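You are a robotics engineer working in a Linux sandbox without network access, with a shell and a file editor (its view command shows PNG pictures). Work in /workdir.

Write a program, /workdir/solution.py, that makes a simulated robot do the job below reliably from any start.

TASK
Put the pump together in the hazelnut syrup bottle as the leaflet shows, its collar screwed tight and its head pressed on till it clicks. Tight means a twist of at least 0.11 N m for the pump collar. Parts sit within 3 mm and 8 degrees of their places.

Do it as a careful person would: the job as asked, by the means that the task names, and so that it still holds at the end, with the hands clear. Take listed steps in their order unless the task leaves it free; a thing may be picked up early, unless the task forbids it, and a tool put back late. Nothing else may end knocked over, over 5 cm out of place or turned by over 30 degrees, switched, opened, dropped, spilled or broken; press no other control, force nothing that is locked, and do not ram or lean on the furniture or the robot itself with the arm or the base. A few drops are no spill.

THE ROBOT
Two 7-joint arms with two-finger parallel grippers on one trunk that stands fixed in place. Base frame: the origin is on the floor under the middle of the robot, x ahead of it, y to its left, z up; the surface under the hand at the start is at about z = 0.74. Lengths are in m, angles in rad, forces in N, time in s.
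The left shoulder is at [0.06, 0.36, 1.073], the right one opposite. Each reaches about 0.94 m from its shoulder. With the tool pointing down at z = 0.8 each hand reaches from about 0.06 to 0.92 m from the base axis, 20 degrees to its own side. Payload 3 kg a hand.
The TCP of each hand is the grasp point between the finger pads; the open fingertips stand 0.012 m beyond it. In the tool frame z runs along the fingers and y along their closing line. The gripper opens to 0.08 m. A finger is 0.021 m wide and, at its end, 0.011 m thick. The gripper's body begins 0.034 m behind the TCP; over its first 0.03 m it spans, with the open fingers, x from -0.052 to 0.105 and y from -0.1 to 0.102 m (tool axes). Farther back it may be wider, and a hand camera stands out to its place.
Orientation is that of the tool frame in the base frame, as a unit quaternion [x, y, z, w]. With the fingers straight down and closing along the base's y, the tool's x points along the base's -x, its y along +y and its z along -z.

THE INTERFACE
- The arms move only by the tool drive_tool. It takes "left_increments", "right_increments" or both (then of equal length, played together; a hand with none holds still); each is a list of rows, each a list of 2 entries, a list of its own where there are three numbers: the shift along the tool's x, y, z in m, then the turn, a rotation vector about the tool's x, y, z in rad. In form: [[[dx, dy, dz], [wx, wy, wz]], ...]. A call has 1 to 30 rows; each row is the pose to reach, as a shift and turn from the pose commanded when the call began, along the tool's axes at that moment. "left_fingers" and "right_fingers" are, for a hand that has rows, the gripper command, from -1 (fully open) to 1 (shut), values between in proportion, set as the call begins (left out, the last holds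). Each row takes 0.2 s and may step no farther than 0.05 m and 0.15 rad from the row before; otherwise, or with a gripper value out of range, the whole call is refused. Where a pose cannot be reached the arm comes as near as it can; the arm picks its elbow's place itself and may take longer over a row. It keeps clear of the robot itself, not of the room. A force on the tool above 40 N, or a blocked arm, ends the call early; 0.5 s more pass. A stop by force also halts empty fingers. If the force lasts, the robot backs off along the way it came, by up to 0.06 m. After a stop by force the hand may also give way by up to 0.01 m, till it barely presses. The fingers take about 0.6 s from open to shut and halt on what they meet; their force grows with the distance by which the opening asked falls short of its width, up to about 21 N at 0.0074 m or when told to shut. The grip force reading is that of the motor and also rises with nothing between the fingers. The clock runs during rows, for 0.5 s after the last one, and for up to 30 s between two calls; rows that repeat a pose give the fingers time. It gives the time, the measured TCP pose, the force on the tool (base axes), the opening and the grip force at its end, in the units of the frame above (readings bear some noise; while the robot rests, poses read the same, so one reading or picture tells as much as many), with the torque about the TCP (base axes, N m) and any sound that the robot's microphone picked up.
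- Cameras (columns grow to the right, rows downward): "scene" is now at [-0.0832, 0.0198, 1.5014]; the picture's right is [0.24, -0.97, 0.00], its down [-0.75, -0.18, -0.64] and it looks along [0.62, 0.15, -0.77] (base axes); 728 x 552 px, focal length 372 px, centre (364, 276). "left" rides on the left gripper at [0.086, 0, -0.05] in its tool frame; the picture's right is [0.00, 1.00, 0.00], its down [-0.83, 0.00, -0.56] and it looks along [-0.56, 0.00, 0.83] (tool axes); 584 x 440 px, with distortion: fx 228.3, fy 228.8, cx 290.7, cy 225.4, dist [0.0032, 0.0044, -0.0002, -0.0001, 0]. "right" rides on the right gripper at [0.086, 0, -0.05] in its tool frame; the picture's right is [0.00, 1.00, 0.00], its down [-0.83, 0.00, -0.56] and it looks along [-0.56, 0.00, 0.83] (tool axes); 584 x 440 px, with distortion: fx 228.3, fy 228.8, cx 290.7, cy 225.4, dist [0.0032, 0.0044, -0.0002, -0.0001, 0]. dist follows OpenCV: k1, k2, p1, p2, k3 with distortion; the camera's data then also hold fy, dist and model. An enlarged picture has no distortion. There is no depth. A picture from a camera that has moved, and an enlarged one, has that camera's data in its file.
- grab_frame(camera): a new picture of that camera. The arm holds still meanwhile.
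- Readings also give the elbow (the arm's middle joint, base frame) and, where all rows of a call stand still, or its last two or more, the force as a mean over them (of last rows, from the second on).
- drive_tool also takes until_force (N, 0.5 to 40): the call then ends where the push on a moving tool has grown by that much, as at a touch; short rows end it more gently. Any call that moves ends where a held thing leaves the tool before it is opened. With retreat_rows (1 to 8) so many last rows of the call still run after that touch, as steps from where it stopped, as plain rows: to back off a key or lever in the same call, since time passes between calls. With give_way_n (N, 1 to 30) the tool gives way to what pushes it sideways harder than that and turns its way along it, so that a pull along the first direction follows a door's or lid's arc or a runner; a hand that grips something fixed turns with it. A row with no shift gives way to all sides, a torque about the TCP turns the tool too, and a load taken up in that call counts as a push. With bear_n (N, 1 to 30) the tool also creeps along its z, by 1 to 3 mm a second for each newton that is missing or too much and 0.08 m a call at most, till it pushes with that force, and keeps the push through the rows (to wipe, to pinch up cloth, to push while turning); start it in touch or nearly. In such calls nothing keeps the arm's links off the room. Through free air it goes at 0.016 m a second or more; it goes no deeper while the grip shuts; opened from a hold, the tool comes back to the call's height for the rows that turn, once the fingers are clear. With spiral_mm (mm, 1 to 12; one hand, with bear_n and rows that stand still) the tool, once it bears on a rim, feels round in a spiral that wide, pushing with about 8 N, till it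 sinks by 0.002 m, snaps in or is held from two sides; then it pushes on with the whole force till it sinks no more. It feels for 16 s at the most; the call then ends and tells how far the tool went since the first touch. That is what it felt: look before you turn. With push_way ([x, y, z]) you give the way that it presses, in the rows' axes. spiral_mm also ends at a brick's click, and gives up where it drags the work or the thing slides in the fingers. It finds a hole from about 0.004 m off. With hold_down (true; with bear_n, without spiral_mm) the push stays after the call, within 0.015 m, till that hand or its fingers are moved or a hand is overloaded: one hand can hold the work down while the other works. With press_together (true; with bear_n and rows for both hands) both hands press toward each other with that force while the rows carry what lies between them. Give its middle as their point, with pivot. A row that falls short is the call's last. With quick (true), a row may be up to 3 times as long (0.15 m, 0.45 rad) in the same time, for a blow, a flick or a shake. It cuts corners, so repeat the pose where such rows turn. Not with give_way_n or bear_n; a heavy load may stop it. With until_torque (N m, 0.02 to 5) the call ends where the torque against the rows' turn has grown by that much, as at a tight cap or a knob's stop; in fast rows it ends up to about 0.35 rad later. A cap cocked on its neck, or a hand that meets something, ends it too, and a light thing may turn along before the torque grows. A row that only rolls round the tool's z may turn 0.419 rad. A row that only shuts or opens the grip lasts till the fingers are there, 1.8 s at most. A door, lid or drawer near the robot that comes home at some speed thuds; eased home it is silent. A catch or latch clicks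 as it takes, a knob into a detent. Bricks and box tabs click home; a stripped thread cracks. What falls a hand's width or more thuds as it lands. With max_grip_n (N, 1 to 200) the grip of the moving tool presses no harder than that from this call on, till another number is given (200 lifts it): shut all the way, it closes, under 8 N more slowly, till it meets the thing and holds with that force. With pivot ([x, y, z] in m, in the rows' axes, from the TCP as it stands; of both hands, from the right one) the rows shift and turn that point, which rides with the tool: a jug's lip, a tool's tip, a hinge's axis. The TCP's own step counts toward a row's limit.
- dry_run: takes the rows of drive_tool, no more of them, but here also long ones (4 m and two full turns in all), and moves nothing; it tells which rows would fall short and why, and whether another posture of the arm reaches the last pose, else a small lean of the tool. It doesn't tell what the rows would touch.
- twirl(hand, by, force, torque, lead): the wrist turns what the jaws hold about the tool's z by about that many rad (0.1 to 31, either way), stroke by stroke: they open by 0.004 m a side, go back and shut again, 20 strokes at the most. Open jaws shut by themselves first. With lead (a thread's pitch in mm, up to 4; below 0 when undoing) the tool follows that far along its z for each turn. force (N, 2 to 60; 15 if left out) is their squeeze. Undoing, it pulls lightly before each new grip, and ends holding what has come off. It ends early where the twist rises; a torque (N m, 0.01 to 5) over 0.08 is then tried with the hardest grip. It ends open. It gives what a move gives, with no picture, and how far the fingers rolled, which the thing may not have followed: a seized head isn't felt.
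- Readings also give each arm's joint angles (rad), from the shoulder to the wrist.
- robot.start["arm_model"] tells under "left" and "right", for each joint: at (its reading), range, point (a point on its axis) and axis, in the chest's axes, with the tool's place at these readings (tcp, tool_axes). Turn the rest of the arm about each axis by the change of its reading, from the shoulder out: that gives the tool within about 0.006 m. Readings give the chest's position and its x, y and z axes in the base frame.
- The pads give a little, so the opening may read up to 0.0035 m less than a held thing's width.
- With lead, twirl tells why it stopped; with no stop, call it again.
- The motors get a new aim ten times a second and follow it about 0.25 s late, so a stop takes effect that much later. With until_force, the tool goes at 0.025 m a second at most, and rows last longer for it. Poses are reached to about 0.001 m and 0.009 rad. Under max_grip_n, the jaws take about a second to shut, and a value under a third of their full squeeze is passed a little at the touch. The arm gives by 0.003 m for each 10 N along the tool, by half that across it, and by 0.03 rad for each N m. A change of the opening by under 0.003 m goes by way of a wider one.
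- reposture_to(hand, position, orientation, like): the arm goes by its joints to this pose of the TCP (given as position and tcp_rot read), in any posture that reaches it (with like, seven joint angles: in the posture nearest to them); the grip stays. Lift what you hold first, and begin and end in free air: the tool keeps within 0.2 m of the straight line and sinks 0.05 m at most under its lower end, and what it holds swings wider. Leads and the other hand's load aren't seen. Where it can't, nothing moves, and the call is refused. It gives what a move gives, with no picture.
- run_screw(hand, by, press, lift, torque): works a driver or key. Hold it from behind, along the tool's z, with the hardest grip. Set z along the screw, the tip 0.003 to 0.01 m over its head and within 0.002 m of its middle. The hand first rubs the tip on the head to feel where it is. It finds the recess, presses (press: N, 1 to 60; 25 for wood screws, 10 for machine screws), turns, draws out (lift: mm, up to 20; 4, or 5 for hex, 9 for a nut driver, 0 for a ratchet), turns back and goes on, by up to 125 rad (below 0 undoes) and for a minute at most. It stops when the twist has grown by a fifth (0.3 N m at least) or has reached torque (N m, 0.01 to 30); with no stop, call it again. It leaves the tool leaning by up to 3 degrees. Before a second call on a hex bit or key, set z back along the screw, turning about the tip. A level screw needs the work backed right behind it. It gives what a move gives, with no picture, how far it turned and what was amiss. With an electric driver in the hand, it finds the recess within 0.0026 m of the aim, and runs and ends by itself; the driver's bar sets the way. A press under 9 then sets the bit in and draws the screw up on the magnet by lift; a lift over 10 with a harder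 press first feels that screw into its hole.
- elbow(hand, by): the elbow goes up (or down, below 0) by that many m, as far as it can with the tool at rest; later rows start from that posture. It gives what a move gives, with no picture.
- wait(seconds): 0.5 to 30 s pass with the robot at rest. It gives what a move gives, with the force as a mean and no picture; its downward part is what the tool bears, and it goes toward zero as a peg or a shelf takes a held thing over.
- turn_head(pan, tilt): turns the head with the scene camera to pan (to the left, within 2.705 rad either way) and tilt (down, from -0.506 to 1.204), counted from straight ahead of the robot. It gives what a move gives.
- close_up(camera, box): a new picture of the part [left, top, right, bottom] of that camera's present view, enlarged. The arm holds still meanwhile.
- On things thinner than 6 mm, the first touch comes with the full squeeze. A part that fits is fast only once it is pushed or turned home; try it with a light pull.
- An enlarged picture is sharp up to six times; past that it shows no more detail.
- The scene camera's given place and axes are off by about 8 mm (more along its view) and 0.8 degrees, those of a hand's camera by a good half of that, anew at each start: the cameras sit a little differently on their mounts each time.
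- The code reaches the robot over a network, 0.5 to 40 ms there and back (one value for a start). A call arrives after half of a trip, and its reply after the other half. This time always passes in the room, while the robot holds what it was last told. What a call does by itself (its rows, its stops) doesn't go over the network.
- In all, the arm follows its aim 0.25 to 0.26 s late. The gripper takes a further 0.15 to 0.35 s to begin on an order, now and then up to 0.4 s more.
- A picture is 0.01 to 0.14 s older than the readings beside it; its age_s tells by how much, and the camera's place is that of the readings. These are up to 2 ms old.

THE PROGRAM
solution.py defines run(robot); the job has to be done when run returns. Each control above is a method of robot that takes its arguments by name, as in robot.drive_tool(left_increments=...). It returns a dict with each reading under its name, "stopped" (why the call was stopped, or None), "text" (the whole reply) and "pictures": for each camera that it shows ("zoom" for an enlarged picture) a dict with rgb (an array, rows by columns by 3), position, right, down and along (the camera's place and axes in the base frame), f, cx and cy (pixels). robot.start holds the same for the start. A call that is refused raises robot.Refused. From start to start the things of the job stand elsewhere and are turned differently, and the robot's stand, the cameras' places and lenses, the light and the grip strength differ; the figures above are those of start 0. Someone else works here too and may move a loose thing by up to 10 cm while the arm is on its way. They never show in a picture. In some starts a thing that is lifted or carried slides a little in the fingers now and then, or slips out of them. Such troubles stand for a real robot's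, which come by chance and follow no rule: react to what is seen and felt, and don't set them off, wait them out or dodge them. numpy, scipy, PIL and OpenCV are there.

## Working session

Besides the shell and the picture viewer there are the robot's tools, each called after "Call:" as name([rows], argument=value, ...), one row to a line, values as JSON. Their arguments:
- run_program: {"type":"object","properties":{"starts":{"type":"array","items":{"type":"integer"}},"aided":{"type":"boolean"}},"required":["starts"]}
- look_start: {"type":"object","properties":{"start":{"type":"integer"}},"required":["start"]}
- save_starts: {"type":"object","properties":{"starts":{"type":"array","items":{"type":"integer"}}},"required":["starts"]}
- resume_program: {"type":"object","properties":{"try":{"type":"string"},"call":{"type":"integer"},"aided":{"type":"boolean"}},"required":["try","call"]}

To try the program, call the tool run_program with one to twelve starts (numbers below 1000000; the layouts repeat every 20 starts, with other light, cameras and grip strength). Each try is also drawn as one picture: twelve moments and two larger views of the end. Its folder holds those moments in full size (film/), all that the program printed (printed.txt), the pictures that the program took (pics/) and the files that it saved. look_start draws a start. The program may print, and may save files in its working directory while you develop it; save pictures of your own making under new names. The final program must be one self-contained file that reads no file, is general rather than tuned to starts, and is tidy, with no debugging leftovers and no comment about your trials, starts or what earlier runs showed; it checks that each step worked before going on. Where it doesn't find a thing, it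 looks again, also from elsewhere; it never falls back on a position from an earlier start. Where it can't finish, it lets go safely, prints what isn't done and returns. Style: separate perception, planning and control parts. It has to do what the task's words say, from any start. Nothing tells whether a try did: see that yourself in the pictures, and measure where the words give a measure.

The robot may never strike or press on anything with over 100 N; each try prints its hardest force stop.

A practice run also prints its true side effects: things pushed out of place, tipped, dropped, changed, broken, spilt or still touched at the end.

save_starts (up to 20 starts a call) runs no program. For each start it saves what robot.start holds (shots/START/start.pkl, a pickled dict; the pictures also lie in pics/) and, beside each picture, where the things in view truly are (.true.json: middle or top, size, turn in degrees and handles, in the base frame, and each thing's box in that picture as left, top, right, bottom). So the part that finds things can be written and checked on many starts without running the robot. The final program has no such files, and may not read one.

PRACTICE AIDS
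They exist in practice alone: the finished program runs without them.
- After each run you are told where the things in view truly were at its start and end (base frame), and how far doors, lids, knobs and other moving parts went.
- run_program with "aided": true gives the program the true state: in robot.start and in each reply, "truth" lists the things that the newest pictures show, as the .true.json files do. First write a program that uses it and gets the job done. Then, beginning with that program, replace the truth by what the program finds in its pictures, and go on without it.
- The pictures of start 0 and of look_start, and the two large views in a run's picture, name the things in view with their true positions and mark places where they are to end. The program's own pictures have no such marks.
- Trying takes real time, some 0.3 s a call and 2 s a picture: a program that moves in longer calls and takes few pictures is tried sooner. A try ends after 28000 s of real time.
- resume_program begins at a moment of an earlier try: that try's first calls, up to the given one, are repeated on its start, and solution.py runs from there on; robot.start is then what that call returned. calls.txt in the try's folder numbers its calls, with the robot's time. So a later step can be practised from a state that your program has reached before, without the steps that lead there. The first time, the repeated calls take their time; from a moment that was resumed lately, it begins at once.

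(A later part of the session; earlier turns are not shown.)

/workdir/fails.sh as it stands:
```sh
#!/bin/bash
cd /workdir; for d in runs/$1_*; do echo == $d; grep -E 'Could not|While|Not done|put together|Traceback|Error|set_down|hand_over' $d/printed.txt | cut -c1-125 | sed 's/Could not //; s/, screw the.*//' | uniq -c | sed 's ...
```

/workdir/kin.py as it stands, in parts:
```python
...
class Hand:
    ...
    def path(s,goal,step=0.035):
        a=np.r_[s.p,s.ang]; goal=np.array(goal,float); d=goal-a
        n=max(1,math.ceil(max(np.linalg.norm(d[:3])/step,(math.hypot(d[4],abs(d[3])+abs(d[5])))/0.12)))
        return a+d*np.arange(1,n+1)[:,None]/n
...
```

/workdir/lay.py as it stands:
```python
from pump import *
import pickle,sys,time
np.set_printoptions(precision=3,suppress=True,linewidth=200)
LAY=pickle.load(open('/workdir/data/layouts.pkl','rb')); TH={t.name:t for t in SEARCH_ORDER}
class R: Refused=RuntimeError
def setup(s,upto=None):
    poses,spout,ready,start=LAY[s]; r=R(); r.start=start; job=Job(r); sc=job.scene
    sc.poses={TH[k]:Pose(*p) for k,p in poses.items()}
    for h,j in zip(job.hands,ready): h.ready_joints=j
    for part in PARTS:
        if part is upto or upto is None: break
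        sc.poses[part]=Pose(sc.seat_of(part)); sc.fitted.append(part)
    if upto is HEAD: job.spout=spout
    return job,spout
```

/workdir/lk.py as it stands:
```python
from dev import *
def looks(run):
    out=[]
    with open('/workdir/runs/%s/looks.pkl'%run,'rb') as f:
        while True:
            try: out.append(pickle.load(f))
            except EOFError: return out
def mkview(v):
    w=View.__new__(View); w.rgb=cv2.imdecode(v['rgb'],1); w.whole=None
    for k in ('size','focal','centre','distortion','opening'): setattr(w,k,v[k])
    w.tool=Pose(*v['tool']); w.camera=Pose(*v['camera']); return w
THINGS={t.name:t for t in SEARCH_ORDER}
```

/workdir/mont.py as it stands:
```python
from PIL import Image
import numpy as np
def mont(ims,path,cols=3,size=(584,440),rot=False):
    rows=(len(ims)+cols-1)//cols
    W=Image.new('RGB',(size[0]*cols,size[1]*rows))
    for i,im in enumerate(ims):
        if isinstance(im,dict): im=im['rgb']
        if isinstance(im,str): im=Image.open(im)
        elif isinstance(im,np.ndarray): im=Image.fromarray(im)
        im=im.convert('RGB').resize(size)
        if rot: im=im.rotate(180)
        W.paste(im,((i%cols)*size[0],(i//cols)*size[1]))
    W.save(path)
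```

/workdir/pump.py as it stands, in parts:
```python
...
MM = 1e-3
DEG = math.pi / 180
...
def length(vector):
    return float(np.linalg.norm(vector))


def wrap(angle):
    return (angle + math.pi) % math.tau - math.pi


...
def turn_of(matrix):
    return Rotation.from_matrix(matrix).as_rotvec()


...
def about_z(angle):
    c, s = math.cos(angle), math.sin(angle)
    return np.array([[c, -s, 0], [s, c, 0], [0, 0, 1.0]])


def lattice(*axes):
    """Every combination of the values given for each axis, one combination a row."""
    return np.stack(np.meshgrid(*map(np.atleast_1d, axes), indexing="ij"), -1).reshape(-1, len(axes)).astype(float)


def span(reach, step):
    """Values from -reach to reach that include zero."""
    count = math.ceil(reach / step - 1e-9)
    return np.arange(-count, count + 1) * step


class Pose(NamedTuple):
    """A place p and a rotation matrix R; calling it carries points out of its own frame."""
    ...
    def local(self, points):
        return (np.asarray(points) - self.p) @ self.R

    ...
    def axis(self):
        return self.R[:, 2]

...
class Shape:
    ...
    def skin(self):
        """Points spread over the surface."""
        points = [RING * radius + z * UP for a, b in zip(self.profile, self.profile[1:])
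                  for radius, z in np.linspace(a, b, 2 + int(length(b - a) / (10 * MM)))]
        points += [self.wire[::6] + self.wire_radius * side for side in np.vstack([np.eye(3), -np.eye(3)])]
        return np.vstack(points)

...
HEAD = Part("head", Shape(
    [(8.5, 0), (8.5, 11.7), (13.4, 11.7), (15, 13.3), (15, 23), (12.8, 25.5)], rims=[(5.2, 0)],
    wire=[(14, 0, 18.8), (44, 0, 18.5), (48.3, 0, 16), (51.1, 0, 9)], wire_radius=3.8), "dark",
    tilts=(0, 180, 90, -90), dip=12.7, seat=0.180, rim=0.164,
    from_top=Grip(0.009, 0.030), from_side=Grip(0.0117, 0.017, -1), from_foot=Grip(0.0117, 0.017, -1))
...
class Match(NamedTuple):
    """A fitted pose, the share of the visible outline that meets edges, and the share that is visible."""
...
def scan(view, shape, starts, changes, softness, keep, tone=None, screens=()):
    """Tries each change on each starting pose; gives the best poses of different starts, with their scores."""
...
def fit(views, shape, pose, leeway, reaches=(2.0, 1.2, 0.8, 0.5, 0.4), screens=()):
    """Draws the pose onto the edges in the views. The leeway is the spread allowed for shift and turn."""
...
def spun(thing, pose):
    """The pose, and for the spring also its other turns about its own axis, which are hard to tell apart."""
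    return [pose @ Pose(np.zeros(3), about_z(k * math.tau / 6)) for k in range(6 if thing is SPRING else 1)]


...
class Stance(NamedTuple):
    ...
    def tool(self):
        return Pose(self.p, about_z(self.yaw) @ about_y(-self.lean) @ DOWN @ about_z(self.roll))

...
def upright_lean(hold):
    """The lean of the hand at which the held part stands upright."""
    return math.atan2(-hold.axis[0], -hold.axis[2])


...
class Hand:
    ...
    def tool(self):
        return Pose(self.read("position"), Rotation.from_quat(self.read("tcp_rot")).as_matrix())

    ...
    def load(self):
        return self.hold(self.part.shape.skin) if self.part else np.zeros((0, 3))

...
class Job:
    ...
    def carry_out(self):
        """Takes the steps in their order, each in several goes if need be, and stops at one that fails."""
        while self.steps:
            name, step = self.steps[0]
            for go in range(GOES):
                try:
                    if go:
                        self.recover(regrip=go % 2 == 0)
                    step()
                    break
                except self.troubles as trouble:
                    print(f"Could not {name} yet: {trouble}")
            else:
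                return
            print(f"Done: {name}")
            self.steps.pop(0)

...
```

Call:
run_program(starts=[28,22,21,34,37,30], aided=true)

```text
start 28: the program ran to its end; ended at 813 s after 631 calls; force stops 0; side effects: none; picture: runs/039_start28/film.png
truly, at the start (base frame, m): hazelnut syrup bottle middle [0.531, -0.113, 0.812], turned -32.0 degrees; pump barrel middle [0.588, 0.153, 0.825], turned -98.0 degrees; pump spring middle [0.624, 0.231, 0.758], turned -178.0 degrees; pump plunger middle [0.41, 0.067, 0.767], turned 11.0 degrees; pump collar middle [0.398, 0.248, 0.756], turned -177.0 degrees; pump head middle [0.422, 0.142, 0.753], turned -40.0 degrees; pump leaflet middle [0.826, -0.077, 0.873], turned -86.0 degrees; drying stand middle [0.577, 0.075, 0.773], turned -98.0 degrees; worn burr middle [0.46, 0.51, 0.752], turned -70.0 degrees; scrap tray middle [0.61, 0.51, 0.754], turned -90.0 degrees
truly, at the end (base frame, m): hazelnut syrup bottle middle [0.453, 0.0, 0.812], turned -28.0 degrees; pump barrel middle [0.453, 0.0, 0.824], turned -110.0 degrees; pump plunger middle [0.453, 0.0, 0.906], turned 13.0 degrees; pump collar middle [0.453, 0.0, 0.887], turned -174.0 degrees; pump head middle [0.445, -0.017, 0.933], turned -26.0 degrees; bean funnel middle [0.53, 0.68, 0.873], turned -90.0 degrees; blue espresso cup middle [0.44, -0.64, 0.771], turned -85.0 degrees; worn burr middle [0.46, 0.51, 0.752], turned -70.0 degrees; red espresso cup middle [0.43, -0.75, 0.771], turned -78.0 degrees; green espresso cup middle [0.555, -0.635, 0.771], turned -110.0 degrees
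                                                                                                                                                                                                                                                                                                                                                                                                                                                                                                                                                                                                                                                                                                                                                                                                                                                                                                                                                                                                                                                                                                                                                                                                                                                                                                                                                                                                                                                                                                                                                                                                                                                                                                                                                                                                                                                                                                                                                                                                                                                                                                                                                                                                                                                                                                                                                                                                                                                                                                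                                                                                                  .

start 22: the program ran to its end; ended at 706 s after 503 calls; force stops 0; side effects: none; picture: runs/039_start22/film.png
truly, at the start (base frame, m): hazelnut syrup bottle middle [0.58, -0.184, 0.812], turned -25.0 degrees; pump barrel middle [0.646, 0.207, 0.825], turned -91.0 degrees; pump spring middle [0.531, 0.186, 0.758], turned -109.0 degrees; pump plunger middle [0.69, 0.269, 0.767], turned -15.0 degrees; pump collar middle [0.567, -0.099, 0.756], turned -93.0 degrees; pump head middle [0.572, 0.255, 0.753], turned 60.0 degrees; drying stand middle [0.644, 0.129, 0.773], turned -91.0 degrees; pump leaflet middle [0.854, 0.027, 0.873], turned -85.0 degrees; green espresso cup middle [0.605, -0.585, 0.771], turned -110.0 degrees; blue espresso cup middle [0.49, -0.59, 0.771], turned -85.0 degrees; milk portion middle [0.7, -0.635, 0.753], turned -60.0 degrees; yellow espresso cup middle [0.595, -0.695, 0.771], turned -65.0 degrees; red espresso cup middle [0.48, -0.7, 0.771], turned -78.0 degrees
truly, at the end (base frame, m): hazelnut syrup bottle middle [0.589, -0.19, 0.812], turned -22.0 degrees; pump barrel middle [0.588, -0.19, 0.824], turned 32.0 degrees; pump plunger middle [0.588, -0.189, 0.906], turned -13.0 degrees; pump collar middle [0.589, -0.19, 0.888], turned -91.0 degrees; pump head middle [0.58, -0.207, 0.933], turned -24.0 degrees; bean funnel middle [0.58, 0.73, 0.873], turned -90.0 degrees; blue espresso cup middle [0.49, -0.59, 0.771], turned -85.0 degrees; worn burr middle [0.51, 0.56, 0.752], turned -70.0 degrees; red espresso cup middle [0.48, -0.7, 0.771], turned -78.0 degrees
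                                                                                                                                                                                                                                                                                                                                                                                                                                                                                                                                                                                                                                                                                                                                                                                                                                                                                                                                                                                                                                                                                                                                                                                                                                                                                                                                                                                                                                                                                                                                                                                                                                                                                                                                                                                                                                                                                                                                                                                                                                                                                                                                                                                                                                                                                                                                                                                                                                                                                                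                                                                                                  .

start 21: the program ran to its end; ended at 811 s after 635 calls; force stops 0; side effects: none; picture: runs/039_start21/film.png
truly, at the start (base frame, m): hazelnut syrup bottle middle [0.318, -0.104, 0.812], turned 59.0 degrees; pump barrel middle [0.361, 0.18, 0.825], turned -88.0 degrees; pump spring middle [0.539, 0.111, 0.758], turned 110.0 degrees; pump plunger middle [0.285, 0.172, 0.747], turned 92.0 degrees; pump collar middle [0.487, -0.14, 0.756], turned 113.0 degrees; pump head middle [0.274, -0.042, 0.753], turned 122.0 degrees; pump leaflet middle [0.805, -0.04, 0.873], turned -90.0 degrees; green espresso cup middle [0.455, -0.585, 0.771], turned -110.0 degrees; blue espresso cup middle [0.34, -0.59, 0.771], turned -85.0 degrees; drying stand middle [0.364, 0.102, 0.773], turned -88.0 degrees
truly, at the end (base frame, m): hazelnut syrup bottle middle [0.316, -0.096, 0.812], turned 65.0 degrees; pump barrel middle [0.316, -0.097, 0.824], turned 90.0 degrees; pump plunger middle [0.316, -0.096, 0.906], turned 66.0 degrees; pump collar middle [0.316, -0.096, 0.887], turned 119.0 degrees; pump head middle [0.333, -0.106, 0.933], turned 61.0 degrees; bean funnel middle [0.43, 0.73, 0.873], turned -90.0 degrees; blue espresso cup middle [0.34, -0.59, 0.771], turned -85.0 degrees; worn burr middle [0.36, 0.56, 0.752], turned -70.0 degrees; green espresso cup middle [0.455, -0.585, 0.771], turned -110.0 degrees; red espresso cup middle [0.33, -0.7, 0.771], turned -78.0 degrees; yellow espresso cup middle [0.445, -0.695, 0.771], turned -65.0 degrees; scrap tray middle [0.51, 0.56, 0.754], turned -90.0 degrees; milk portion middle [0.55, -0.635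, 0.753], turned -60.0 degrees
                                                                                                                                                                                                                                                                                                                                                                                                                                                                                                                                                                                                                                                                                                                                                                                                                                                                                                                                                                                                                                                                                                                                                                                                                                                                                                                                                                                                                                                                                                                                                                                                                                                                                                                                                                                                                                                                                                                                                                                                                                                                                                                                                                                                                                                                                                                                                                                                                                                                 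                                                                                                                                 .

start 34: the program ran to its end; ended at 750 s after 556 calls; force stops 0; side effects: none; picture: runs/039_start34/film.png
truly, at the start (base frame, m): hazelnut syrup bottle middle [0.456, -0.218, 0.812], turned -93.0 degrees; pump barrel middle [0.552, -0.042, 0.825], turned -93.0 degrees; pump spring middle [0.482, -0.13, 0.758], turned -92.0 degrees; pump plunger middle [0.447, -0.15, 0.767], turned 9.0 degrees; pump collar middle [0.648, -0.181, 0.756], turned -6.0 degrees; pump head middle [0.486, 0.082, 0.753], turned -63.0 degrees; drying stand middle [0.548, -0.12, 0.773], turned -93.0 degrees
truly, at the end (base frame, m): hazelnut syrup bottle middle [0.438, -0.164, 0.812], turned -81.0 degrees; pump barrel middle [0.438, -0.165, 0.824], turned 101.0 degrees; pump plunger middle [0.437, -0.165, 0.906], turned 3.0 degrees; pump collar middle [0.438, -0.164, 0.888], turned 3.0 degrees; pump head middle [0.418, -0.167, 0.934], turned -82.0 degrees; bean funnel middle [0.53, 0.58, 0.873], turned -90.0 degrees; worn burr middle [0.46, 0.41, 0.752], turned -70.0 degrees; blue espresso cup middle [0.44, -0.74, 0.771], turned -85.0 degrees
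                                                                                                                                                                                                                                                                                                                                                                                                                                                                                                                                                                                                                                                                                                                                                                                                                                                                                                                                                                                                                                                                                                                                                                                                                                                                                                                                                                                                                                                                                                                                                                                                                                                                                                                                                                                                                                                                                                                                                                                                                                                                                                                                                                                                                                                                                                                                                                                                                                                                                                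                                                                                                  .

start 37: the program ran to its end; ended at 846 s after 617 calls; force stops 0; side effects: none; picture: runs/039_start37/film.png
truly, at the start (base frame, m): hazelnut syrup bottle middle [0.493, -0.122, 0.812], turned -18.0 degrees; pump barrel middle [0.642, 0.123, 0.825], turned -79.0 degrees; pump spring middle [0.688, 0.12, 0.758], turned 44.0 degrees; pump plunger middle [0.647, -0.073, 0.767], turned -87.0 degrees; pump collar middle [0.489, 0.085, 0.756], turned -6.0 degrees; pump head middle [0.47, -0.03, 0.753], turned -156.0 degrees; drying stand middle [0.657, 0.046, 0.773], turned -79.0 degrees
truly, at the end (base frame, m): hazelnut syrup bottle middle [0.485, -0.135, 0.812], turned -13.0 degrees; pump barrel middle [0.485, -0.135, 0.824], turned -14.0 degrees; pump plunger middle [0.484, -0.135, 0.906], turned -81.0 degrees; pump collar middle [0.485, -0.135, 0.888], turned 11.0 degrees; pump head middle [0.48, -0.154, 0.933], turned -13.0 degrees; bean funnel middle [0.58, 0.73, 0.873], turned -90.0 degrees; blue espresso cup middle [0.49, -0.59, 0.771], turned -85.0 degrees; worn burr middle [0.51, 0.56, 0.752], turned -70.0 degrees; red espresso cup middle [0.48, -0.7, 0.771], turned -78.0 degrees
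                                                                                                                                                                                                                                                                                                                                                                                                                                                                                                                                                                                                                                                                                                                                                                                                                                                                                                                                                                                                                                                                                                                                                                                                                                                                                                                                                                                                                                                                                                                                                                                                                                                                                                                                                                                                                                                                                                                                                                                                                                                                                                                                                                                                                                                                                                                                                                                                                                                                                                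                                                                                                  .

start 30: the program ran to its end; ended at 737 s after 538 calls; force stops 0; side effects: none; picture: runs/039_start30/film.png
truly, at the start (base frame, m): hazelnut syrup bottle middle [0.304, -0.064, 0.812], turned 19.0 degrees; pump barrel middle [0.505, 0.162, 0.825], turned -68.0 degrees; pump spring middle [0.288, 0.03, 0.758], turned 81.0 degrees; pump plunger middle [0.271, 0.133, 0.767], turned 67.0 degrees; pump collar middle [0.45, -0.139, 0.756], turned 122.0 degrees; pump head middle [0.372, 0.046, 0.753], turned 123.0 degrees; pump leaflet middle [0.779, -0.052, 0.873], turned -94.0 degrees; drying stand middle [0.534, 0.089, 0.773], turned -68.0 degrees; green espresso cup middle [0.455, -0.585, 0.771], turned -110.0 degrees; milk portion middle [0.55, -0.635, 0.753], turned -60.0 degrees; blue espresso cup middle [0.34, -0.59, 0.771], turned -85.0 degrees
truly, at the end (base frame, m): hazelnut syrup bottle middle [0.292, -0.054, 0.812], turned 26.0 degrees; pump barrel middle [0.291, -0.054, 0.824], turned -65.0 degrees; pump spring middle [0.291, -0.055, 0.861], turned 93.0 degrees; pump plunger middle [0.292, -0.054, 0.906], turned 81.0 degrees; pump collar middle [0.292, -0.054, 0.888], turned 132.0 degrees; pump head middle [0.3, -0.071, 0.933], turned 26.0 degrees; bean funnel middle [0.43, 0.73, 0.873], turned -90.0 degrees; blue espresso cup middle [0.34, -0.59, 0.771], turned -85.0 degrees; worn burr middle [0.36, 0.56, 0.752], turned -70.0 degrees; green espresso cup middle [0.455, -0.585, 0.771], turned -110.0 degrees; red espresso cup middle [0.33, -0.7, 0.771], turned -78.0 degrees; yellow espresso cup middle [0.445, -0.695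, 0.771], turned -65.0 degrees; scrap tray middle [0.51, 0.56, 0.754], turned -90.0 degrees; milk portion middle [0.55, -0.635, 0.753], turned -60.0 degrees
                                                                                                                                                                                                                                                                                                                                                                                                                                                                                                                                                                                                                                                                                                                                                                                                                                                                                                                                                                                                                                                                                                                                                                                                                                                                                                                                                                                                                                                                                                                                                                                                                                                                                                                                                                                                                                                                                                                                                                                                                                                                                                                                                                                                                                                                                                                                   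                                                                                                                                                                                                                                                               .
```

```bash
cd /workdir; for d in runs/039_*; do echo == $d; grep -E 'Could not|While|Not done|put together|Traceback|Error|set_down|hand_over|CROWD|make_room|shift_bottle|margin -1000' $d/printed.txt | cut -c1-125 | sed 's/Could not //; s/, screw the.*//' | uniq -c | sed 's/^ *//'; grep 'stopped:' $d/printed.txt | grep -v 'as was asked\|amount asked'; done
```

```text
== runs/039_start21
1 put in the barrel yet: PRACTICE DROP barrel
1      -> left p [235.56 -80.88 756.37] yaw 15 lean 20 open 38 margin -1000
1   [113 t=143 real=300] set_down ['left']
1 put in the barrel yet: the barrel had to be moved to a free spot first
1 put in the plunger yet: the plunger does not go in
1 CROWD head 0.03100000000000002
1   [512 t=642 real=1041] shift_bottle ['left', '', '']
1 press on the head yet: PRACTICE CROWD
1   [574 t=720 real=1164] hand_over ['left']
1 The pump is put together.
== runs/039_start22
1 put in the barrel yet: PRACTICE DROP barrel
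1      -> right p [688.36  10.15 759.01] yaw -15 lean 0 open 30 margin -1000
1   [119 t=162 real=320] set_down ['right']
1 put in the barrel yet: the barrel had to be moved to a free spot first
1 CROWD collar 0.03000000000000002
1   [263 t=351 real=560] shift_bottle ['right', '', '']
1 put on the collar yet: PRACTICE CROWD
1   [296 t=399 real=639] make_room ['collar']
1   [296 t=399 real=642] shift_bottle ['right', '', '']
1 put on the collar yet: the collar was out of the fingers' reach
1 The pump is put together.
== runs/039_start28
1 put in the barrel yet: PRACTICE DROP barrel
1 put in the barrel yet: the fingers did not close on the barrel
1 put in the barrel yet: the barrel does not go in
1 put in the barrel yet: the bottle is not where it was
1 CROWD plunger 0.18400000000000014
1   [344 t=413 real=650] shift_bottle ['left', '', '']
1 put in the plunger yet: PRACTICE CROWD
1   [377 t=460 real=745] make_room ['plunger']
1   [377 t=460 real=747] shift_bottle ['left', '', '']
1 put in the plunger yet: the plunger was out of the fingers' reach
1 The pump is put together.
== runs/039_start30
1 put in the barrel yet: PRACTICE DROP barrel
1      -> left p [436.13  72.07 753.5 ] yaw 45 lean 0 open 20 margin -1000
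1   [108 t=157 real=323] set_down ['left']
1 put in the barrel yet: the barrel had to be moved to a free spot first
1 CROWD spring 0.05600000000000004
1   [184 t=260 real=468] shift_bottle ['left', '', '']
1 put in the spring yet: PRACTICE CROWD
1   [217 t=304 real=530] make_room ['spring']
1   [217 t=304 real=533] shift_bottle ['left', '', '']
1 put in the spring yet: the spring was out of the fingers' reach
1 The pump is put together.
== runs/039_start34
1 put in the barrel yet: PRACTICE DROP barrel
1      -> right p [ 391.14 -176.48  756.66] yaw -30 lean 20 open 62 margin -1000
1   [111 t=137 real=286] set_down ['right']
1 put in the barrel yet: the barrel had to be moved to a free spot first
1 CROWD plunger 0.06800000000000005
1   [235 t=300 real=506] shift_bottle ['left', '', '']
1 put in the plunger yet: PRACTICE CROWD
1 put in the plunger yet: the plunger stops 12 mm short of its place
1   [312 t=398 real=664] set_down ['left']
1 The pump is put together.
== runs/039_start37
1 put in the barrel yet: PRACTICE DROP barrel
1      -> left p [539.55  33.52 753.5 ] yaw 30 lean 0 open 18 margin -1000
1   [119 t=166 real=339] set_down ['left']
1 put in the barrel yet: the barrel had to be moved to a free spot first
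1 put in the spring yet: there is no room for that grasp of the spring
1 put in the spring yet: the spring does not go in
1   [278 t=366 real=654] set_down ['left']
1 CROWD head 0.03000000000000002
1   [502 t=674 real=1152] shift_bottle ['left', '', '']
1 press on the head yet: PRACTICE CROWD
1   [533 t=717 real=1202] make_room ['head']
1   [533 t=717 real=1202] shift_bottle ['left', '', '']
1 press on the head yet: the head was out of the fingers' reach
1 The pump is put together.
```

```bash
cd /workdir && show(){ grep -v 'identify' runs/$1/printed.txt | grep -B$3 -m1 "$2" | grep -v 'stopped: stopped in row .*as was asked' | cut -c1-165; echo; }; show 039_start21 'plunger does not go in' 38; show 039_start34 '12 mm short' 16; show 039_start37 'spring does not go in' 42 
```

```text
Done: put in the spring
  <state 225>
  [225 t=290 real=498] grasp ['plunger', 'left', '']
     -> right p [272.54 171.74 753.56] yaw 3 lean 0 open 26 margin 1
    [233] track plunger su 0.95 vi 1.00 moved [ 0.98 -0.13  0.14] err [-0.2  0.2 -0. ] tilt 94.5/94 true [0.285, 0.172, 0.747]
    [236] track plunger su 0.82 vi 1.00 moved [0.15 0.01 0.51] err [0.  0.2 0.3] tilt 94.9/94 true [0.285, 0.172, 0.747]
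  [246 t=323 real=529] insert ['right']
    [248] track bottle su 0.95 vi 0.71 moved [ 0.55  0.18 -0.07] err [ 0.3 -0.6  0.7] tilt 0.1/0 true [0.318, -0.104, 0.812] yaw 59.0 collar 
    [249] track barrel su 0.79 vi 0.56 moved [-0.35 -0.67  0.16] err [ 1.2 -0.7  0.4] tilt 0.7/0 true [0.317, -0.104, 0.824]
    [251] hold plunger su 0.95 vi 0.30 moved [1.36 0.56 8.14] pitch 10.5 w 8.5 err [-1.  -0.1  1.7] tilt 11.0/3 true [0.316, -0.103, 0.955]
    [252] track bottle su 0.00 vi 0.00 moved [0. 0. 0.] err [ 0.4 -0.5  0.7] tilt 0.0/0 true [0.318, -0.104, 0.812] yaw 59.0 collar 
    [253] track barrel su 0.88 vi 0.16 moved [ 2.38 -1.48 -0.06] err [ 2.9 -1.2  0.3] tilt 1.4/0 true [0.317, -0.104, 0.824]
   rim [-0.13 -0.52 -0.36]
   rim [-0.02 -0.23 -0.21]
   rim [-0.27  0.33 -0.69]
   rim [-0.18 -0.38 -0.59]
   rim [ 0.23  0.13 -0.29]
   rim [-0.28  0.09 -0.09]
   rim [ 0.69  0.43 -0.91]
   rim [0.28 1.14 0.02]
   rim [-0.17  0.07 -0.09]
   rim [ 0.31  0.35 -0.45]
   rim [-0.79  0.15 -0.75]
   rim [ 0.17  0.48 -0.26]
   rim [0.67 0.38 0.14]
Could not put in the plunger yet: the plunger does not go in

    [265] track collar su 0.77 vi 1.00 moved [-0.31  0.21 -0.17] err [-0.  -0.4  0.3] tilt 0.1/0 true [0.648, -0.181, 0.756]
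    [266] track plunger su 0.96 vi 1.00 moved [-0.    0.21  0.2 ] err [ 0.1 -0.4 -0.2] tilt 95.1/94 true [0.427, -0.1, 0.747]
  <state 266>
  [266 t=340 real=571] grasp ['plunger', 'left', '']
     -> left p [422.81 -86.14 756.37] yaw -74 lean 20 open 26 margin 1
    [272] track plunger su 0.96 vi 1.00 moved [-0.28  0.46  0.28] err [ 0.1 -0.3 -0.1] tilt 95.0/94 true [0.427, -0.1, 0.747]
    [275] track plunger su 0.77 vi 1.00 moved [-0.13 -0.08  0.26] err [ 0.1 -0.4  0.3] tilt 94.8/94 true [0.427, -0.1, 0.747]
  [283 t=368 real=600] insert ['left']
    [285] track bottle su 0.76 vi 0.73 moved [-0.82 -0.99 -0.06] err [-0.5 -1.4  0.7] tilt 0.1/0 true [0.442, -0.161, 0.812] yaw -86.0 collar 
    [286] track barrel su 0.78 vi 0.55 moved [-1.49  0.3   0.08] err [ 0.3 -1.2  0.2] tilt 0.6/0 true [0.441, -0.161, 0.824]
    [288] hold plunger su 0.87 vi 0.23 moved [-11.23   0.18  -1.96] pitch -8.2 w 8.4 err [-2.4  0.3 -9.7] tilt 8.4/5 true [0.436, -0.164, 0.953]
    [289] track bottle su 0.87 vi 0.07 moved [-0.01  1.19  0.  ] err [-0.3 -1.9  0.8] tilt 0.0/0 true [0.442, -0.161, 0.812] yaw -86.0 collar 
    [290] track barrel su 0.00 vi 0.00 moved [0. 0. 0.] err [ 1.1 -0.7  0.2] tilt 0.6/0 true [0.441, -0.161, 0.824]
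   short 9.134631994092922 [ 0.3 -0.8 -0.1]
    [300] hold plunger su 0.85 vi 0.20 moved [ 2.77  0.07 -1.21] pitch 1.1 w 8.4 err [-2.8 -0.3 -6. ] tilt 1.2/4 true [0.437, -0.165, 0.924]
Could not put in the plunger yet: the plunger stops 12 mm short of its place

  [195 t=263 real=479] grasp ['spring', 'left', '']
     -> left p [675.95 111.14 785.31] yaw 0 lean 0 open 31 margin 1
    [200] track drying stand su 0.85 vi 0.97 moved [ 2.01  0.04 -0.43] err [-0.4 -0.   6. ] tilt 1.0/0 true [0.657, 0.046, 0.773]
    [201] track spring su 0.63 vi 1.00 moved [ 7.08  8.47 -0.01] err [-5.  -0.5 12. ] tilt 0.5/0 true [0.688, 0.12, 0.758]
    [201] track spring su 0.61 vi 1.00 moved [ 6.96  8.71 -0.02] err [-0.1 -0.2 -0. ] tilt 0.6/0 true [0.688, 0.12, 0.758]
    [204] track spring su 0.44 vi 0.58 moved [-2.9   0.05 -0.06] err [-8.1 -0.4 11.9] tilt 1.0/0 true [0.688, 0.12, 0.758]
    [204] track spring su 0.52 vi 0.62 moved [-1.65 -0.08 -0.02] err [ 3.5 -0.5  0. ] tilt 0.4/0 true [0.688, 0.12, 0.758]
Could not put in the spring yet: there is no room for that grasp of the spring
  <state 204>
  [204 t=278 real=500] recover []
    [213] track drying stand su 0.91 vi 1.00 moved [-1.73 -0.04 -0.1 ] at [639.1 122.7 740. ]
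    [214] track bottle su 0.70 vi 0.81 moved [-1.92  1.18 -0.01] err [-2.3  1.2  0.7] tilt 0.3/0 true [0.493, -0.122, 0.812] yaw -18.0 collar 
    [215] track head su 0.72 vi 1.00 moved [-0.13 -0.03 -0.09] err [-1.1 -0.5 -0.6] tilt 0.2/0 true [0.47, -0.03, 0.753] dyaw 0.3
    [216] track collar su 0.91 vi 1.00 moved [-0.14  0.16 -0.07] err [-0.6 -0.   0.5] tilt 0.6/0 true [0.489, 0.085, 0.756]
    [217] track plunger su 0.67 vi 1.00 moved [-0.21  0.38 -0.02] err [-1.  -0.3  0. ] tilt 0.3/0 true [0.647, -0.073, 0.767]
    [218] track spring su 0.63 vi 0.19 moved [-3.79 -0.31  0.  ] err [-0.3 -0.8  0. ] tilt 0.4/0 true [0.688, 0.12, 0.758]
    [219] track spring su 0.41 vi 1.00 moved [-1.51  1.71  0.  ] err [2.  1.1 0. ] tilt 0.7/0 true [0.688, 0.12, 0.758]
  <state 227>
  [227 t=292 real=545] grasp ['spring', 'left', '']
     -> left p [675.73 111.43 785.34] yaw -30 lean 0 open 31 margin 1
    [233] track drying stand su 0.86 vi 0.97 moved [ 0.37 -0.04 -0.63] err [-0.   0.2  5.7] tilt 1.2/0 true [0.657, 0.046, 0.773]
    [234] track spring su 0.54 vi 1.00 moved [ 7.99  8.07 -0.01] err [-3.5 -2.5 12. ] tilt 0.2/0 true [0.688, 0.12, 0.758]
    [234] track spring su 0.45 vi 1.00 moved [8.01 8.12 0.01] err [ 1.4 -2.4  0. ] tilt 0.2/0 true [0.688, 0.12, 0.758]
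    [237] track spring su 0.59 vi 1.00 moved [-0.88  3.01 -0.05] err [-6.  -0.4 11.9] tilt 0.5/0 true [0.688, 0.12, 0.758]
    [237] track spring su 0.56 vi 1.00 moved [-1.17  3.07 -0.03] err [ 4.  -0.6 -0. ] tilt 0.2/0 true [0.688, 0.12, 0.758]
  [248 t=335 real=585] insert ['left']
    [250] hold spring su 0.44 vi 0.96 moved [-0.03 -0.03 -0.07] pitch -0.7 w 14.2 err [-6.5 -0.8 12. ] tilt 1.0/1 true [0.497, -0.126, 0.931]
    [251] track bottle su 0.75 vi 0.73 moved [ 0.17 -0.24 -0.08] err [-0.3 -0.4  0.7] tilt 0.0/0 true [0.493, -0.122, 0.812] yaw -18.0 collar 
    [252] track barrel su 0.76 vi 0.55 moved [-0.47 -1.51  0.07] err [ 0.8 -0.1  0.1] tilt 0.6/0 true [0.493, -0.122, 0.824]
Could not put in the spring yet: the spring does not go in
```

```bash
cd /workdir && show(){ grep -v 'identify' runs/$1/printed.txt | grep -B$3 -m1 "$2" | grep -v 'stopped: stopped in row .*as was asked' | cut -c1-165; echo; }; show 039_start28 'did not close' 5;  show 039_start28 'does not go in' 36 | grep -v 'stand\|head\|collar su\|plunger\|spring'; show 039_start28 'bottle is not where' 9; python3 - <<'E'
from lay import *
for s in (27,35,39):
    P={k:Pose(*p) for k,p in LAY[s][0].items()}
    for k in ('spring','plunger','head','collar'):
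        if P[k].p[2]>0.747: print(s,k,P['drying stand'].local(P[k].p)*1000)
import cv2
ims=[cv2.imread('runs/%s'%f) for f in ('039_start21/dbg_0251_hold.jpg','039_start34/dbg_0288_hold.jpg','039_start37/dbg_0250_hold.jpg')]
cv2.imwrite('pics/m.png',np.hstack([cv2.resize(i,(520,392)) for i in ims]))
E
```

```text
  <state 93>
  [93 t=84 real=196] grasp ['barrel', 'left', '']
     -> right p [427.86 -16.23 756.37] yaw 27 lean 20 open 37 margin 5
    [99] track barrel su 0.64 vi 1.00 moved [-0.73 -1.32  2.41] err [ 0.4 -0.4  1.2] tilt 92.5/91 true [0.474, 0.007, 0.754]
    [102] track barrel su 0.72 vi 1.00 moved [ 0.82  0.79 -0.56] err [1.5 0.  1.6] tilt 91.8/91 true [0.474, 0.007, 0.754]
Could not put in the barrel yet: the fingers did not close on the barrel

  [93 t=84 real=196] grasp ['barrel', 'left', '']
     -> right p [427.86 -16.23 756.37] yaw 27 lean 20 open 37 margin 5
    [99] track barrel su 0.64 vi 1.00 moved [-0.73 -1.32  2.41] err [ 0.4 -0.4  1.2] tilt 92.5/91 true [0.474, 0.007, 0.754]
    [102] track barrel su 0.72 vi 1.00 moved [ 0.82  0.79 -0.56] err [1.5 0.  1.6] tilt 91.8/91 true [0.474, 0.007, 0.754]
Could not put in the barrel yet: the fingers did not close on the barrel
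  <state 114>
  [114 t=122 real=230] recover []
    [124] track bottle su 0.83 vi 1.00 moved [ 0.4  -0.14  0.05] err [-0.6  1.3  0.8] tilt 0.8/0 true [0.531, -0.113, 0.812] yaw -32.0 collar 
    [125] track barrel su 0.60 vi 1.00 moved [-2.43  2.51  1.69] err [-0.7  0.6  2.1] tilt 92.7/91 true [0.474, 0.009, 0.754]
  <state 129>
  [129 t=134 real=260] grasp ['barrel', 'right', '']
     -> right p [430.56 -14.24 757.07] yaw 206 lean -27 open 37 margin 1
    [136] track barrel su 0.77 vi 1.00 moved [-0.23  0.87 -0.87] err [-0.8 -0.2  1.3] tilt 91.3/91 true [0.474, 0.009, 0.754]
    [139] track barrel su 0.77 vi 1.00 moved [ 0.07 -1.02 -1.22] err [-0.4  0.7  1. ] tilt 90.6/91 true [0.474, 0.009, 0.754]
  [150 t=170 real=296] insert ['right']
    [152] track bottle su 0.82 vi 0.69 moved [ 2.5  -1.11  0.07] err [-0.8 -0.5  0.8] tilt 0.2/0 true [0.531, -0.113, 0.812] yaw -32.0 collar 
    [154] hold barrel su 0.63 vi 0.71 moved [-10.17   0.09   9.95] pitch -5.8 w 19.7 err [ 9.1 -0.5  0.2] tilt 6.2/2 true [0.534, -0.111, 0.993]
    [155] track bottle su 0.00 vi 0.00 moved [0. 0. 0.] err [-1.  -0.6  0.7] tilt 0.0/0 true [0.531, -0.113, 0.812] yaw -32.0 collar 
Could not put in the barrel yet: the barrel does not go in

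   short -0.32710896243304255 [-0.7  0.8 -0.3]
      [216] ['heard: thud']
  [219 t=255 real=430] confirm_seat ['barrel']
    [223] track bottle su 0.27 vi 1.00 moved [5.92 0.92 0.02] err [-7.7  1.7  0.8] tilt 0.1/0 true [0.539, -0.117, 0.812] yaw -30.0 collar 
Could not put in the barrel yet: the bottle is not where it was

27 head [140.226  32.077  12.   ]
35 plunger [135.756  17.896  12.   ]
39 spring [93.188 23.544 12.   ]
39 plunger [44.833 32.863 12.   ]
```

View /workdir/pics/m.png

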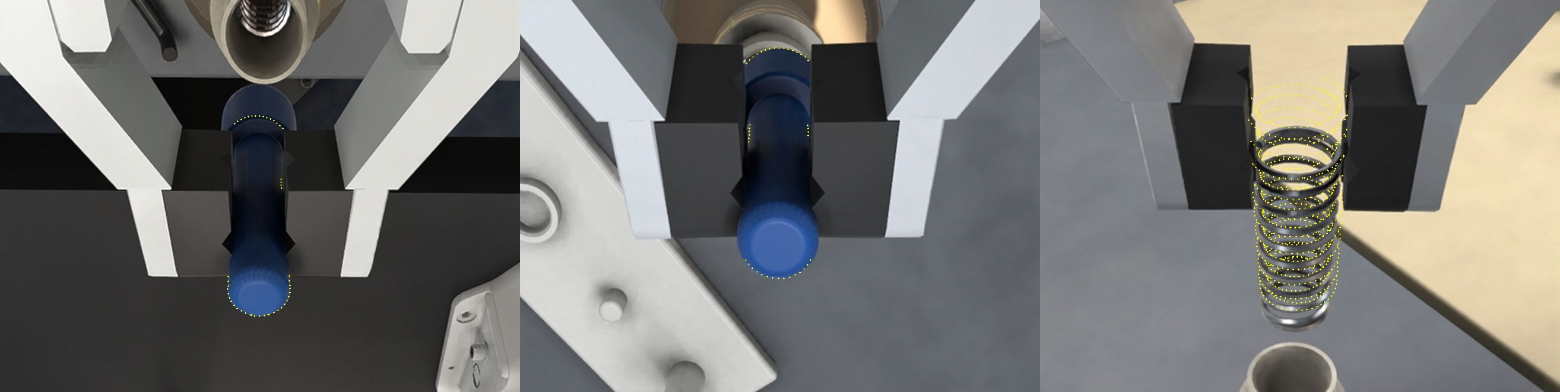

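```bash
cd /workdir && cat > t36.py <<'E'
from lk import *
import glob,os
NAMES={'barrel':'pump barrel','spring':'pump spring','plunger':'pump plunger','collar':'pump collar','head':'pump head'}
out=[]
for d in sorted(glob.glob('runs/0[23]*')):
    run=os.path.basename(d)
    if int(run[:3])<24 or not os.path.exists(d+'/looks.pkl'): continue
    try: L=looks(run)
    except Exception as e: print(run,e); continue
    for kind,n,v,args,truth in L:
        if kind=='hold' and NAMES[args[0]] in truth: out.append((run,n,v,args,truth[NAMES[args[0]]]))
pickle.dump(out,open('data/holds.pkl','wb'))
import collections
print(collections.Counter((a[0],bool(abs(Pose(*a[1]).axis[0])>0.7)) for _,_,_,a,_ in out)); print(out[0][4])
E
cat dev.py | head -8; python3 t36.py
```

```text
import pickle,glob,json,sys,time
from pump import *
from PIL import Image
from mont import mont
np.set_printoptions(precision=4,suppress=True,linewidth=200)
CAM_P=np.array([0.0863,0,-0.0507]); CAM_R=np.column_stack([[0,1,0],unit([-0.8269,0,-0.5623]),unit([-0.5623,0,0.8269])])
NOM=Pose(CAM_P,CAM_R)
def campose(pic):
Counter({('spring', False): 62, ('head', False): 32, ('barrel', True): 26, ('collar', False): 24, ('barrel', False): 15, ('plunger', True): 15, ('plunger', False): 15, ('spring', True): 2})
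{'name': 'pump head', 'centre': [0.464, -0.123, 0.973], 'size': [0.03, 0.069, 0.026], 'yaw': 115.0, 'tilt': 0, 'foot_top_z': [0.961, 0.986], 'n': 336}
```

```bash
cd /workdir && cat > t37.py <<'E'
from lk import *
np.set_printoptions(precision=1)
H=pickle.load(open('data/holds.pkl','rb')); out=[]
for run,n,v,args,t in H[int(sys.argv[1])::2]:
    part=THINGS[args[0]]; hold,tool=Pose(*args[1]),Pose(*args[2]); view=mkview(v)
    changes = lattice(span(9 * MM, MM), 0, span(14 * MM, MM), 0, span(15 * DEG, 3 * DEG), 0)
    if abs(hold.axis[0]) > 0.7: changes = changes[:, [2, 1, 0, 3, 4, 5]]
    spins = span(20 * DEG, 5 * DEG) if part is HEAD else [0]
    starts = [start @ Pose(np.zeros(3), about_z(spin)) for start in spun(part, hold) for spin in spins]
    slack = np.array([1.5 * MM, 0.5 * MM, 1.5 * MM, 0.7 * DEG, 3 * DEG, 0.7 * DEG]); slack[3:] += 8 * DEG * np.abs(hold.axis) * [1, 0, 1]
    starts = [hold] + [start for _, start in scan(view, part.shape, starts, changes, 0.7 * MM, 2)]
    ms = [Match(hold,0,0)]+[fit([view], part.shape, start, slack, (1.2, 0.8, 0.5, 0.4)) for start in starts]
    lo,hi=part.shape.skin.min(0),part.shape.skin.max(0); mid=np.array([0.0195,0,0.0127]) if part is HEAD else (lo+hi)/2
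    rows=[]
    for m in ms:
        w=tool@m.pose; e=length(w(mid)-t['centre'])+part.shape.height/2*max(0,abs(w.tilt/DEG-t['tilt'])-0.5)*DEG
        rows.append((m.support,m.visible,length(m.pose.p-hold.p)*1000,wrap(upright_lean(m.pose)-upright_lean(hold))/DEG,abs(turn_of(hold.R.T @ m.pose.R)[2]) * (part is HEAD),e*1000))
    out.append((run,n,part.name,bool(abs(hold.axis[0])>0.7),rows))
pickle.dump(out,open('data/cands%s.pkl'%sys.argv[1],'wb'))
E
python3 t37.py 0 & python3 t37.py 1; wait; python3 - <<'E'
import pickle,numpy as np
C=sorted(pickle.load(open('/workdir/data/cands0.pkl','rb'))+pickle.load(open('/workdir/data/cands1.pkl','rb')),key=lambda c:(c[3],c[2],c[0],c[1]))
import collections; S=collections.defaultdict(list)
for run,n,name,side,rows in C:
    b=max(rows[1:],key=lambda r:r[0]-0.01*r[2]-0.7*r[4]); S[name,side].append((rows[0][5],rows[1][5],b[5]))
    if b[5]>3 or rows[0][5]>5: print(run,n,name[:4],'S' if side else 'T','prior %.1f chosen %.1f'%(rows[0][5],b[5]),' | '.join('su%.2f vi%.2f d%.0f p%.0f e%.1f'%(r[0],r[1],r[2],r[3],r[5]) for r in rows[1:3]))
for k,v in S.items(): print(k,len(v),np.round(np.median(v,0),1),np.round(np.percentile(v,90,axis=0),1))
E
```

```text
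039_start34 112 barr T prior 38.6 chosen 39.0 su0.27 vi0.44 d1 p0 e39.0 | su0.28 vi0.54 d20 p15 e43.1
028_start69 328 head T prior 2.6 chosen 3.1 su0.42 vi0.67 d1 p2 e3.0 | su0.63 vi0.67 d1 p-2 e2.4
029_start62 611 head T prior 12.3 chosen 3.3 su0.20 vi0.61 d1 p-4 e12.6 | su0.96 vi0.60 d8 p11 e4.7
039_start21 581 head T prior 1.3 chosen 3.2 su0.89 vi0.79 d0 p1 e1.5 | su0.91 vi0.77 d2 p4 e3.2
028_start77 123 spri T prior 0.8 chosen 7.0 su0.51 vi0.95 d0 p-0 e0.6 | su0.57 vi0.95 d6 p-11 e7.0
029_start60 307 spri T prior 1.1 chosen 3.5 su0.67 vi0.95 d3 p1 e3.5 | su0.55 vi0.96 d3 p-1 e1.5
029_start60 317 spri T prior 3.4 chosen 3.9 su0.75 vi0.95 d1 p0 e3.9 | su0.63 vi0.96 d3 p4 e1.9
029_start60 332 spri T prior 4.1 chosen 4.1 su0.68 vi0.95 d0 p0 e4.1 | su0.61 vi0.96 d4 p-3 e0.8
029_start60 344 spri T prior 4.0 chosen 4.1 su0.71 vi0.95 d0 p0 e4.1 | su0.52 vi0.95 d8 p-8 e4.1
029_start60 358 spri T prior 4.6 chosen 4.5 su0.73 vi0.94 d0 p0 e4.5 | su0.55 vi0.96 d7 p-1 e3.2
029_start73 119 spri T prior 3.2 chosen 3.3 su0.60 vi0.95 d0 p0 e3.3 | su0.54 vi0.96 d2 p-6 e0.5
029_start73 134 spri T prior 3.3 chosen 3.3 su0.57 vi0.95 d0 p1 e3.3 | su0.51 vi0.94 d2 p-3 e3.5
029_start73 146 spri T prior 3.9 chosen 3.8 su0.61 vi0.95 d0 p-0 e3.8 | su0.56 vi0.94 d2 p-2 e3.6
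029_start73 160 spri T prior 3.8 chosen 4.0 su0.60 vi0.95 d0 p0 e4.0 | su0.49 vi0.95 d3 p-3 e5.1
029_start73 186 spri T prior 0.4 chosen 5.2 su0.49 vi0.96 d2 p2 e2.7 | su0.54 vi0.95 d5 p-3 e5.2
029_start73 197 spri T prior 5.8 chosen 6.4 su0.53 vi0.94 d1 p-0 e6.4 | su0.49 vi0.99 d15 p-16 e13.4
029_start73 212 spri T prior 6.9 chosen 6.4 su0.52 vi0.95 d0 p0 e6.4 | su0.49 vi0.99 d17 p-14 e13.7
029_start73 223 spri T prior 6.1 chosen 6.3 su0.58 vi0.94 d0 p0 e6.3 | su0.48 vi0.98 d15 p-15 e12.4
029_start73 237 spri T prior 6.0 chosen 6.0 su0.57 vi0.94 d0 p0 e6.0 | su0.54 vi0.96 d4 p0 e2.4
029_start73 294 spri T prior 1.5 chosen 3.5 su0.57 vi0.93 d0 p0 e1.4 | su0.52 vi0.94 d2 p6 e4.0
029_start73 310 spri T prior 3.3 chosen 3.3 su0.64 vi0.94 d0 p-0 e3.3 | su0.55 vi0.94 d2 p-4 e2.7
029_start73 350 spri T prior 0.6 chosen 3.3 su0.51 vi0.95 d1 p-1 e0.7 | su0.50 vi0.95 d2 p-3 e1.7
030_start63 233 spri T prior 1.1 chosen 3.2 su0.62 vi0.96 d0 p-1 e1.0 | su0.60 vi0.96 d1 p-1 e1.8
031_start79 117 spri T prior 0.7 chosen 3.2 su0.57 vi0.95 d0 p-1 e0.8 | su0.58 vi0.95 d1 p4 e3.2
039_start30 269 spri T prior 1.8 chosen 3.4 su0.55 vi0.97 d0 p-1 e1.3 | su0.65 vi0.97 d5 p1 e3.4
039_start37 250 spri T prior 13.6 chosen 13.7 su0.44 vi0.96 d0 p-1 e13.7 | su0.54 vi0.99 d12 p-0 e1.4
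039_start37 280 spri T prior 13.4 chosen 2.8 su0.46 vi0.96 d1 p1 e12.8 | su0.56 vi0.99 d11 p5 e2.8
039_start37 304 spri T prior 0.7 chosen 3.9 su0.54 vi0.98 d2 p-0 e2.0 | su0.61 vi0.98 d5 p1 e4.2
029_start62 155 barr S prior 5.7 chosen 1.9 su0.52 vi0.75 d2 p-1 e4.1 | su0.80 vi0.76 d8 p-3 e1.9
029_start63 226 barr S prior 10.1 chosen 10.4 su0.46 vi0.63 d1 p0 e10.4 | su0.51 vi0.63 d15 p9 e4.7
029_start66 161 barr S prior 2.7 chosen 3.0 su0.71 vi0.64 d6 p3 e2.9 | su0.72 vi0.64 d7 p3 e3.0
030_start63 145 barr S prior 5.1 chosen 2.0 su0.72 vi0.62 d7 p3 e2.0 | su0.74 vi0.62 d9 p4 e2.6
031_start63 110 barr S prior 38.8 chosen 8.7 su0.20 vi0.56 d2 p-1 e40.7 | su0.52 vi0.54 d30 p8 e8.7
031_start63 128 barr S prior 7.3 chosen 2.1 su0.91 vi0.64 d4 p2 e2.5 | su0.92 vi0.65 d4 p2 e2.1
031_start63 157 barr S prior 1.7 chosen 3.1 su0.67 vi0.62 d2 p-1 e2.1 | su0.75 vi0.62 d3 p-0 e3.1
031_start70 167 barr S prior 2.6 chosen 3.5 su0.30 vi0.97 d3 p-1 e3.5 | su0.25 vi0.97 d3 p0 e2.9
031_start70 224 barr S prior 1.9 chosen 3.1 su0.74 vi0.96 d2 p-0 e3.1 | su0.55 vi0.96 d3 p-1 e4.2
031_start75 113 barr S prior 13.5 chosen 15.3 su0.19 vi0.93 d2 p0 e15.3 | su0.28 vi0.98 d38 p16 e46.3
039_start21 166 barr S prior 15.5 chosen 1.7 su0.27 vi0.91 d4 p2 e12.5 | su0.85 vi0.93 d14 p7 e1.7
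039_start22 120 barr S prior 12.3 chosen 2.9 su0.77 vi0.28 d6 p-2 e8.0 | su0.92 vi0.22 d11 p-4 e2.9
039_start22 162 barr S prior 7.1 chosen 2.8 su0.75 vi0.65 d6 p-2 e2.8 | su0.74 vi0.65 d6 p-3 e2.2
039_start28 154 barr S prior 6.7 chosen 13.9 su0.48 vi0.68 d4 p2 e4.4 | su0.63 vi0.71 d14 p-6 e13.9
039_start28 194 barr S prior 23.3 chosen 20.4 su0.57 vi0.71 d3 p2 e20.4 | su0.64 vi0.66 d28 p15 e7.4
039_start28 278 barr S prior 0.9 chosen 5.6 su0.43 vi0.79 d2 p-0 e1.0 | su0.57 vi0.79 d5 p-2 e5.6
039_start30 162 barr S prior 10.5 chosen 4.1 su0.40 vi0.82 d3 p1 e9.2 | su0.62 vi0.89 d11 p4 e4.1
031_start79 204 plun S prior 0.8 chosen 3.4 su1.00 vi0.28 d3 p2 e3.4 | su1.00 vi0.31 d7 p10 e7.2
034_start101 154 plun S prior 5.2 chosen 3.1 su0.75 vi0.37 d1 p1 e5.3 | su0.95 vi0.29 d4 p5 e3.1
039_start21 251 plun S prior 3.0 chosen 5.5 su0.76 vi0.31 d2 p1 e3.8 | su0.95 vi0.30 d8 p11 e5.5
039_start21 336 plun S prior 5.6 chosen 5.7 su1.00 vi0.30 d1 p0 e5.7 | su0.95 vi0.28 d13 p-14 e7.3
039_start34 288 plun S prior 5.6 chosen 11.3 su0.32 vi0.32 d3 p4 e3.5 | su0.87 vi0.23 d11 p-8 e11.3
039_start34 300 plun S prior 11.4 chosen 7.7 su0.85 vi0.20 d3 p1 e7.7 | su0.85 vi0.19 d11 p-5 e3.7
039_start34 314 plun S prior 7.8 chosen 5.1 su0.92 vi0.18 d2 p1 e5.1 | su0.90 vi0.22 d9 p11 e6.4
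('barrel', False) 15 [2.4 2.2 2. ] [3.8 3.1 2.7]
('collar', False) 24 [0.8 0.8 0.8] [1.5 1.3 1.1]
('head', False) 32 [1.2 1.1 1.1] [3.3 2.6 1.8]
('plunger', False) 15 [1. 1. 1.] [2.4 1.7 1.6]
('spring', False) 62 [1.4 1.7 2.4] [4.5 4.5 5.2]
('barrel', True) 26 [3.9 2.6 2.4] [14.5 13.9 12.2]
('plunger', True) 15 [1.5 3.4 2.9] [6.9 5.6 6.9]
('spring', True) 2 [1.4 1.3 1.3] [1.9 1.6 1.6]
```

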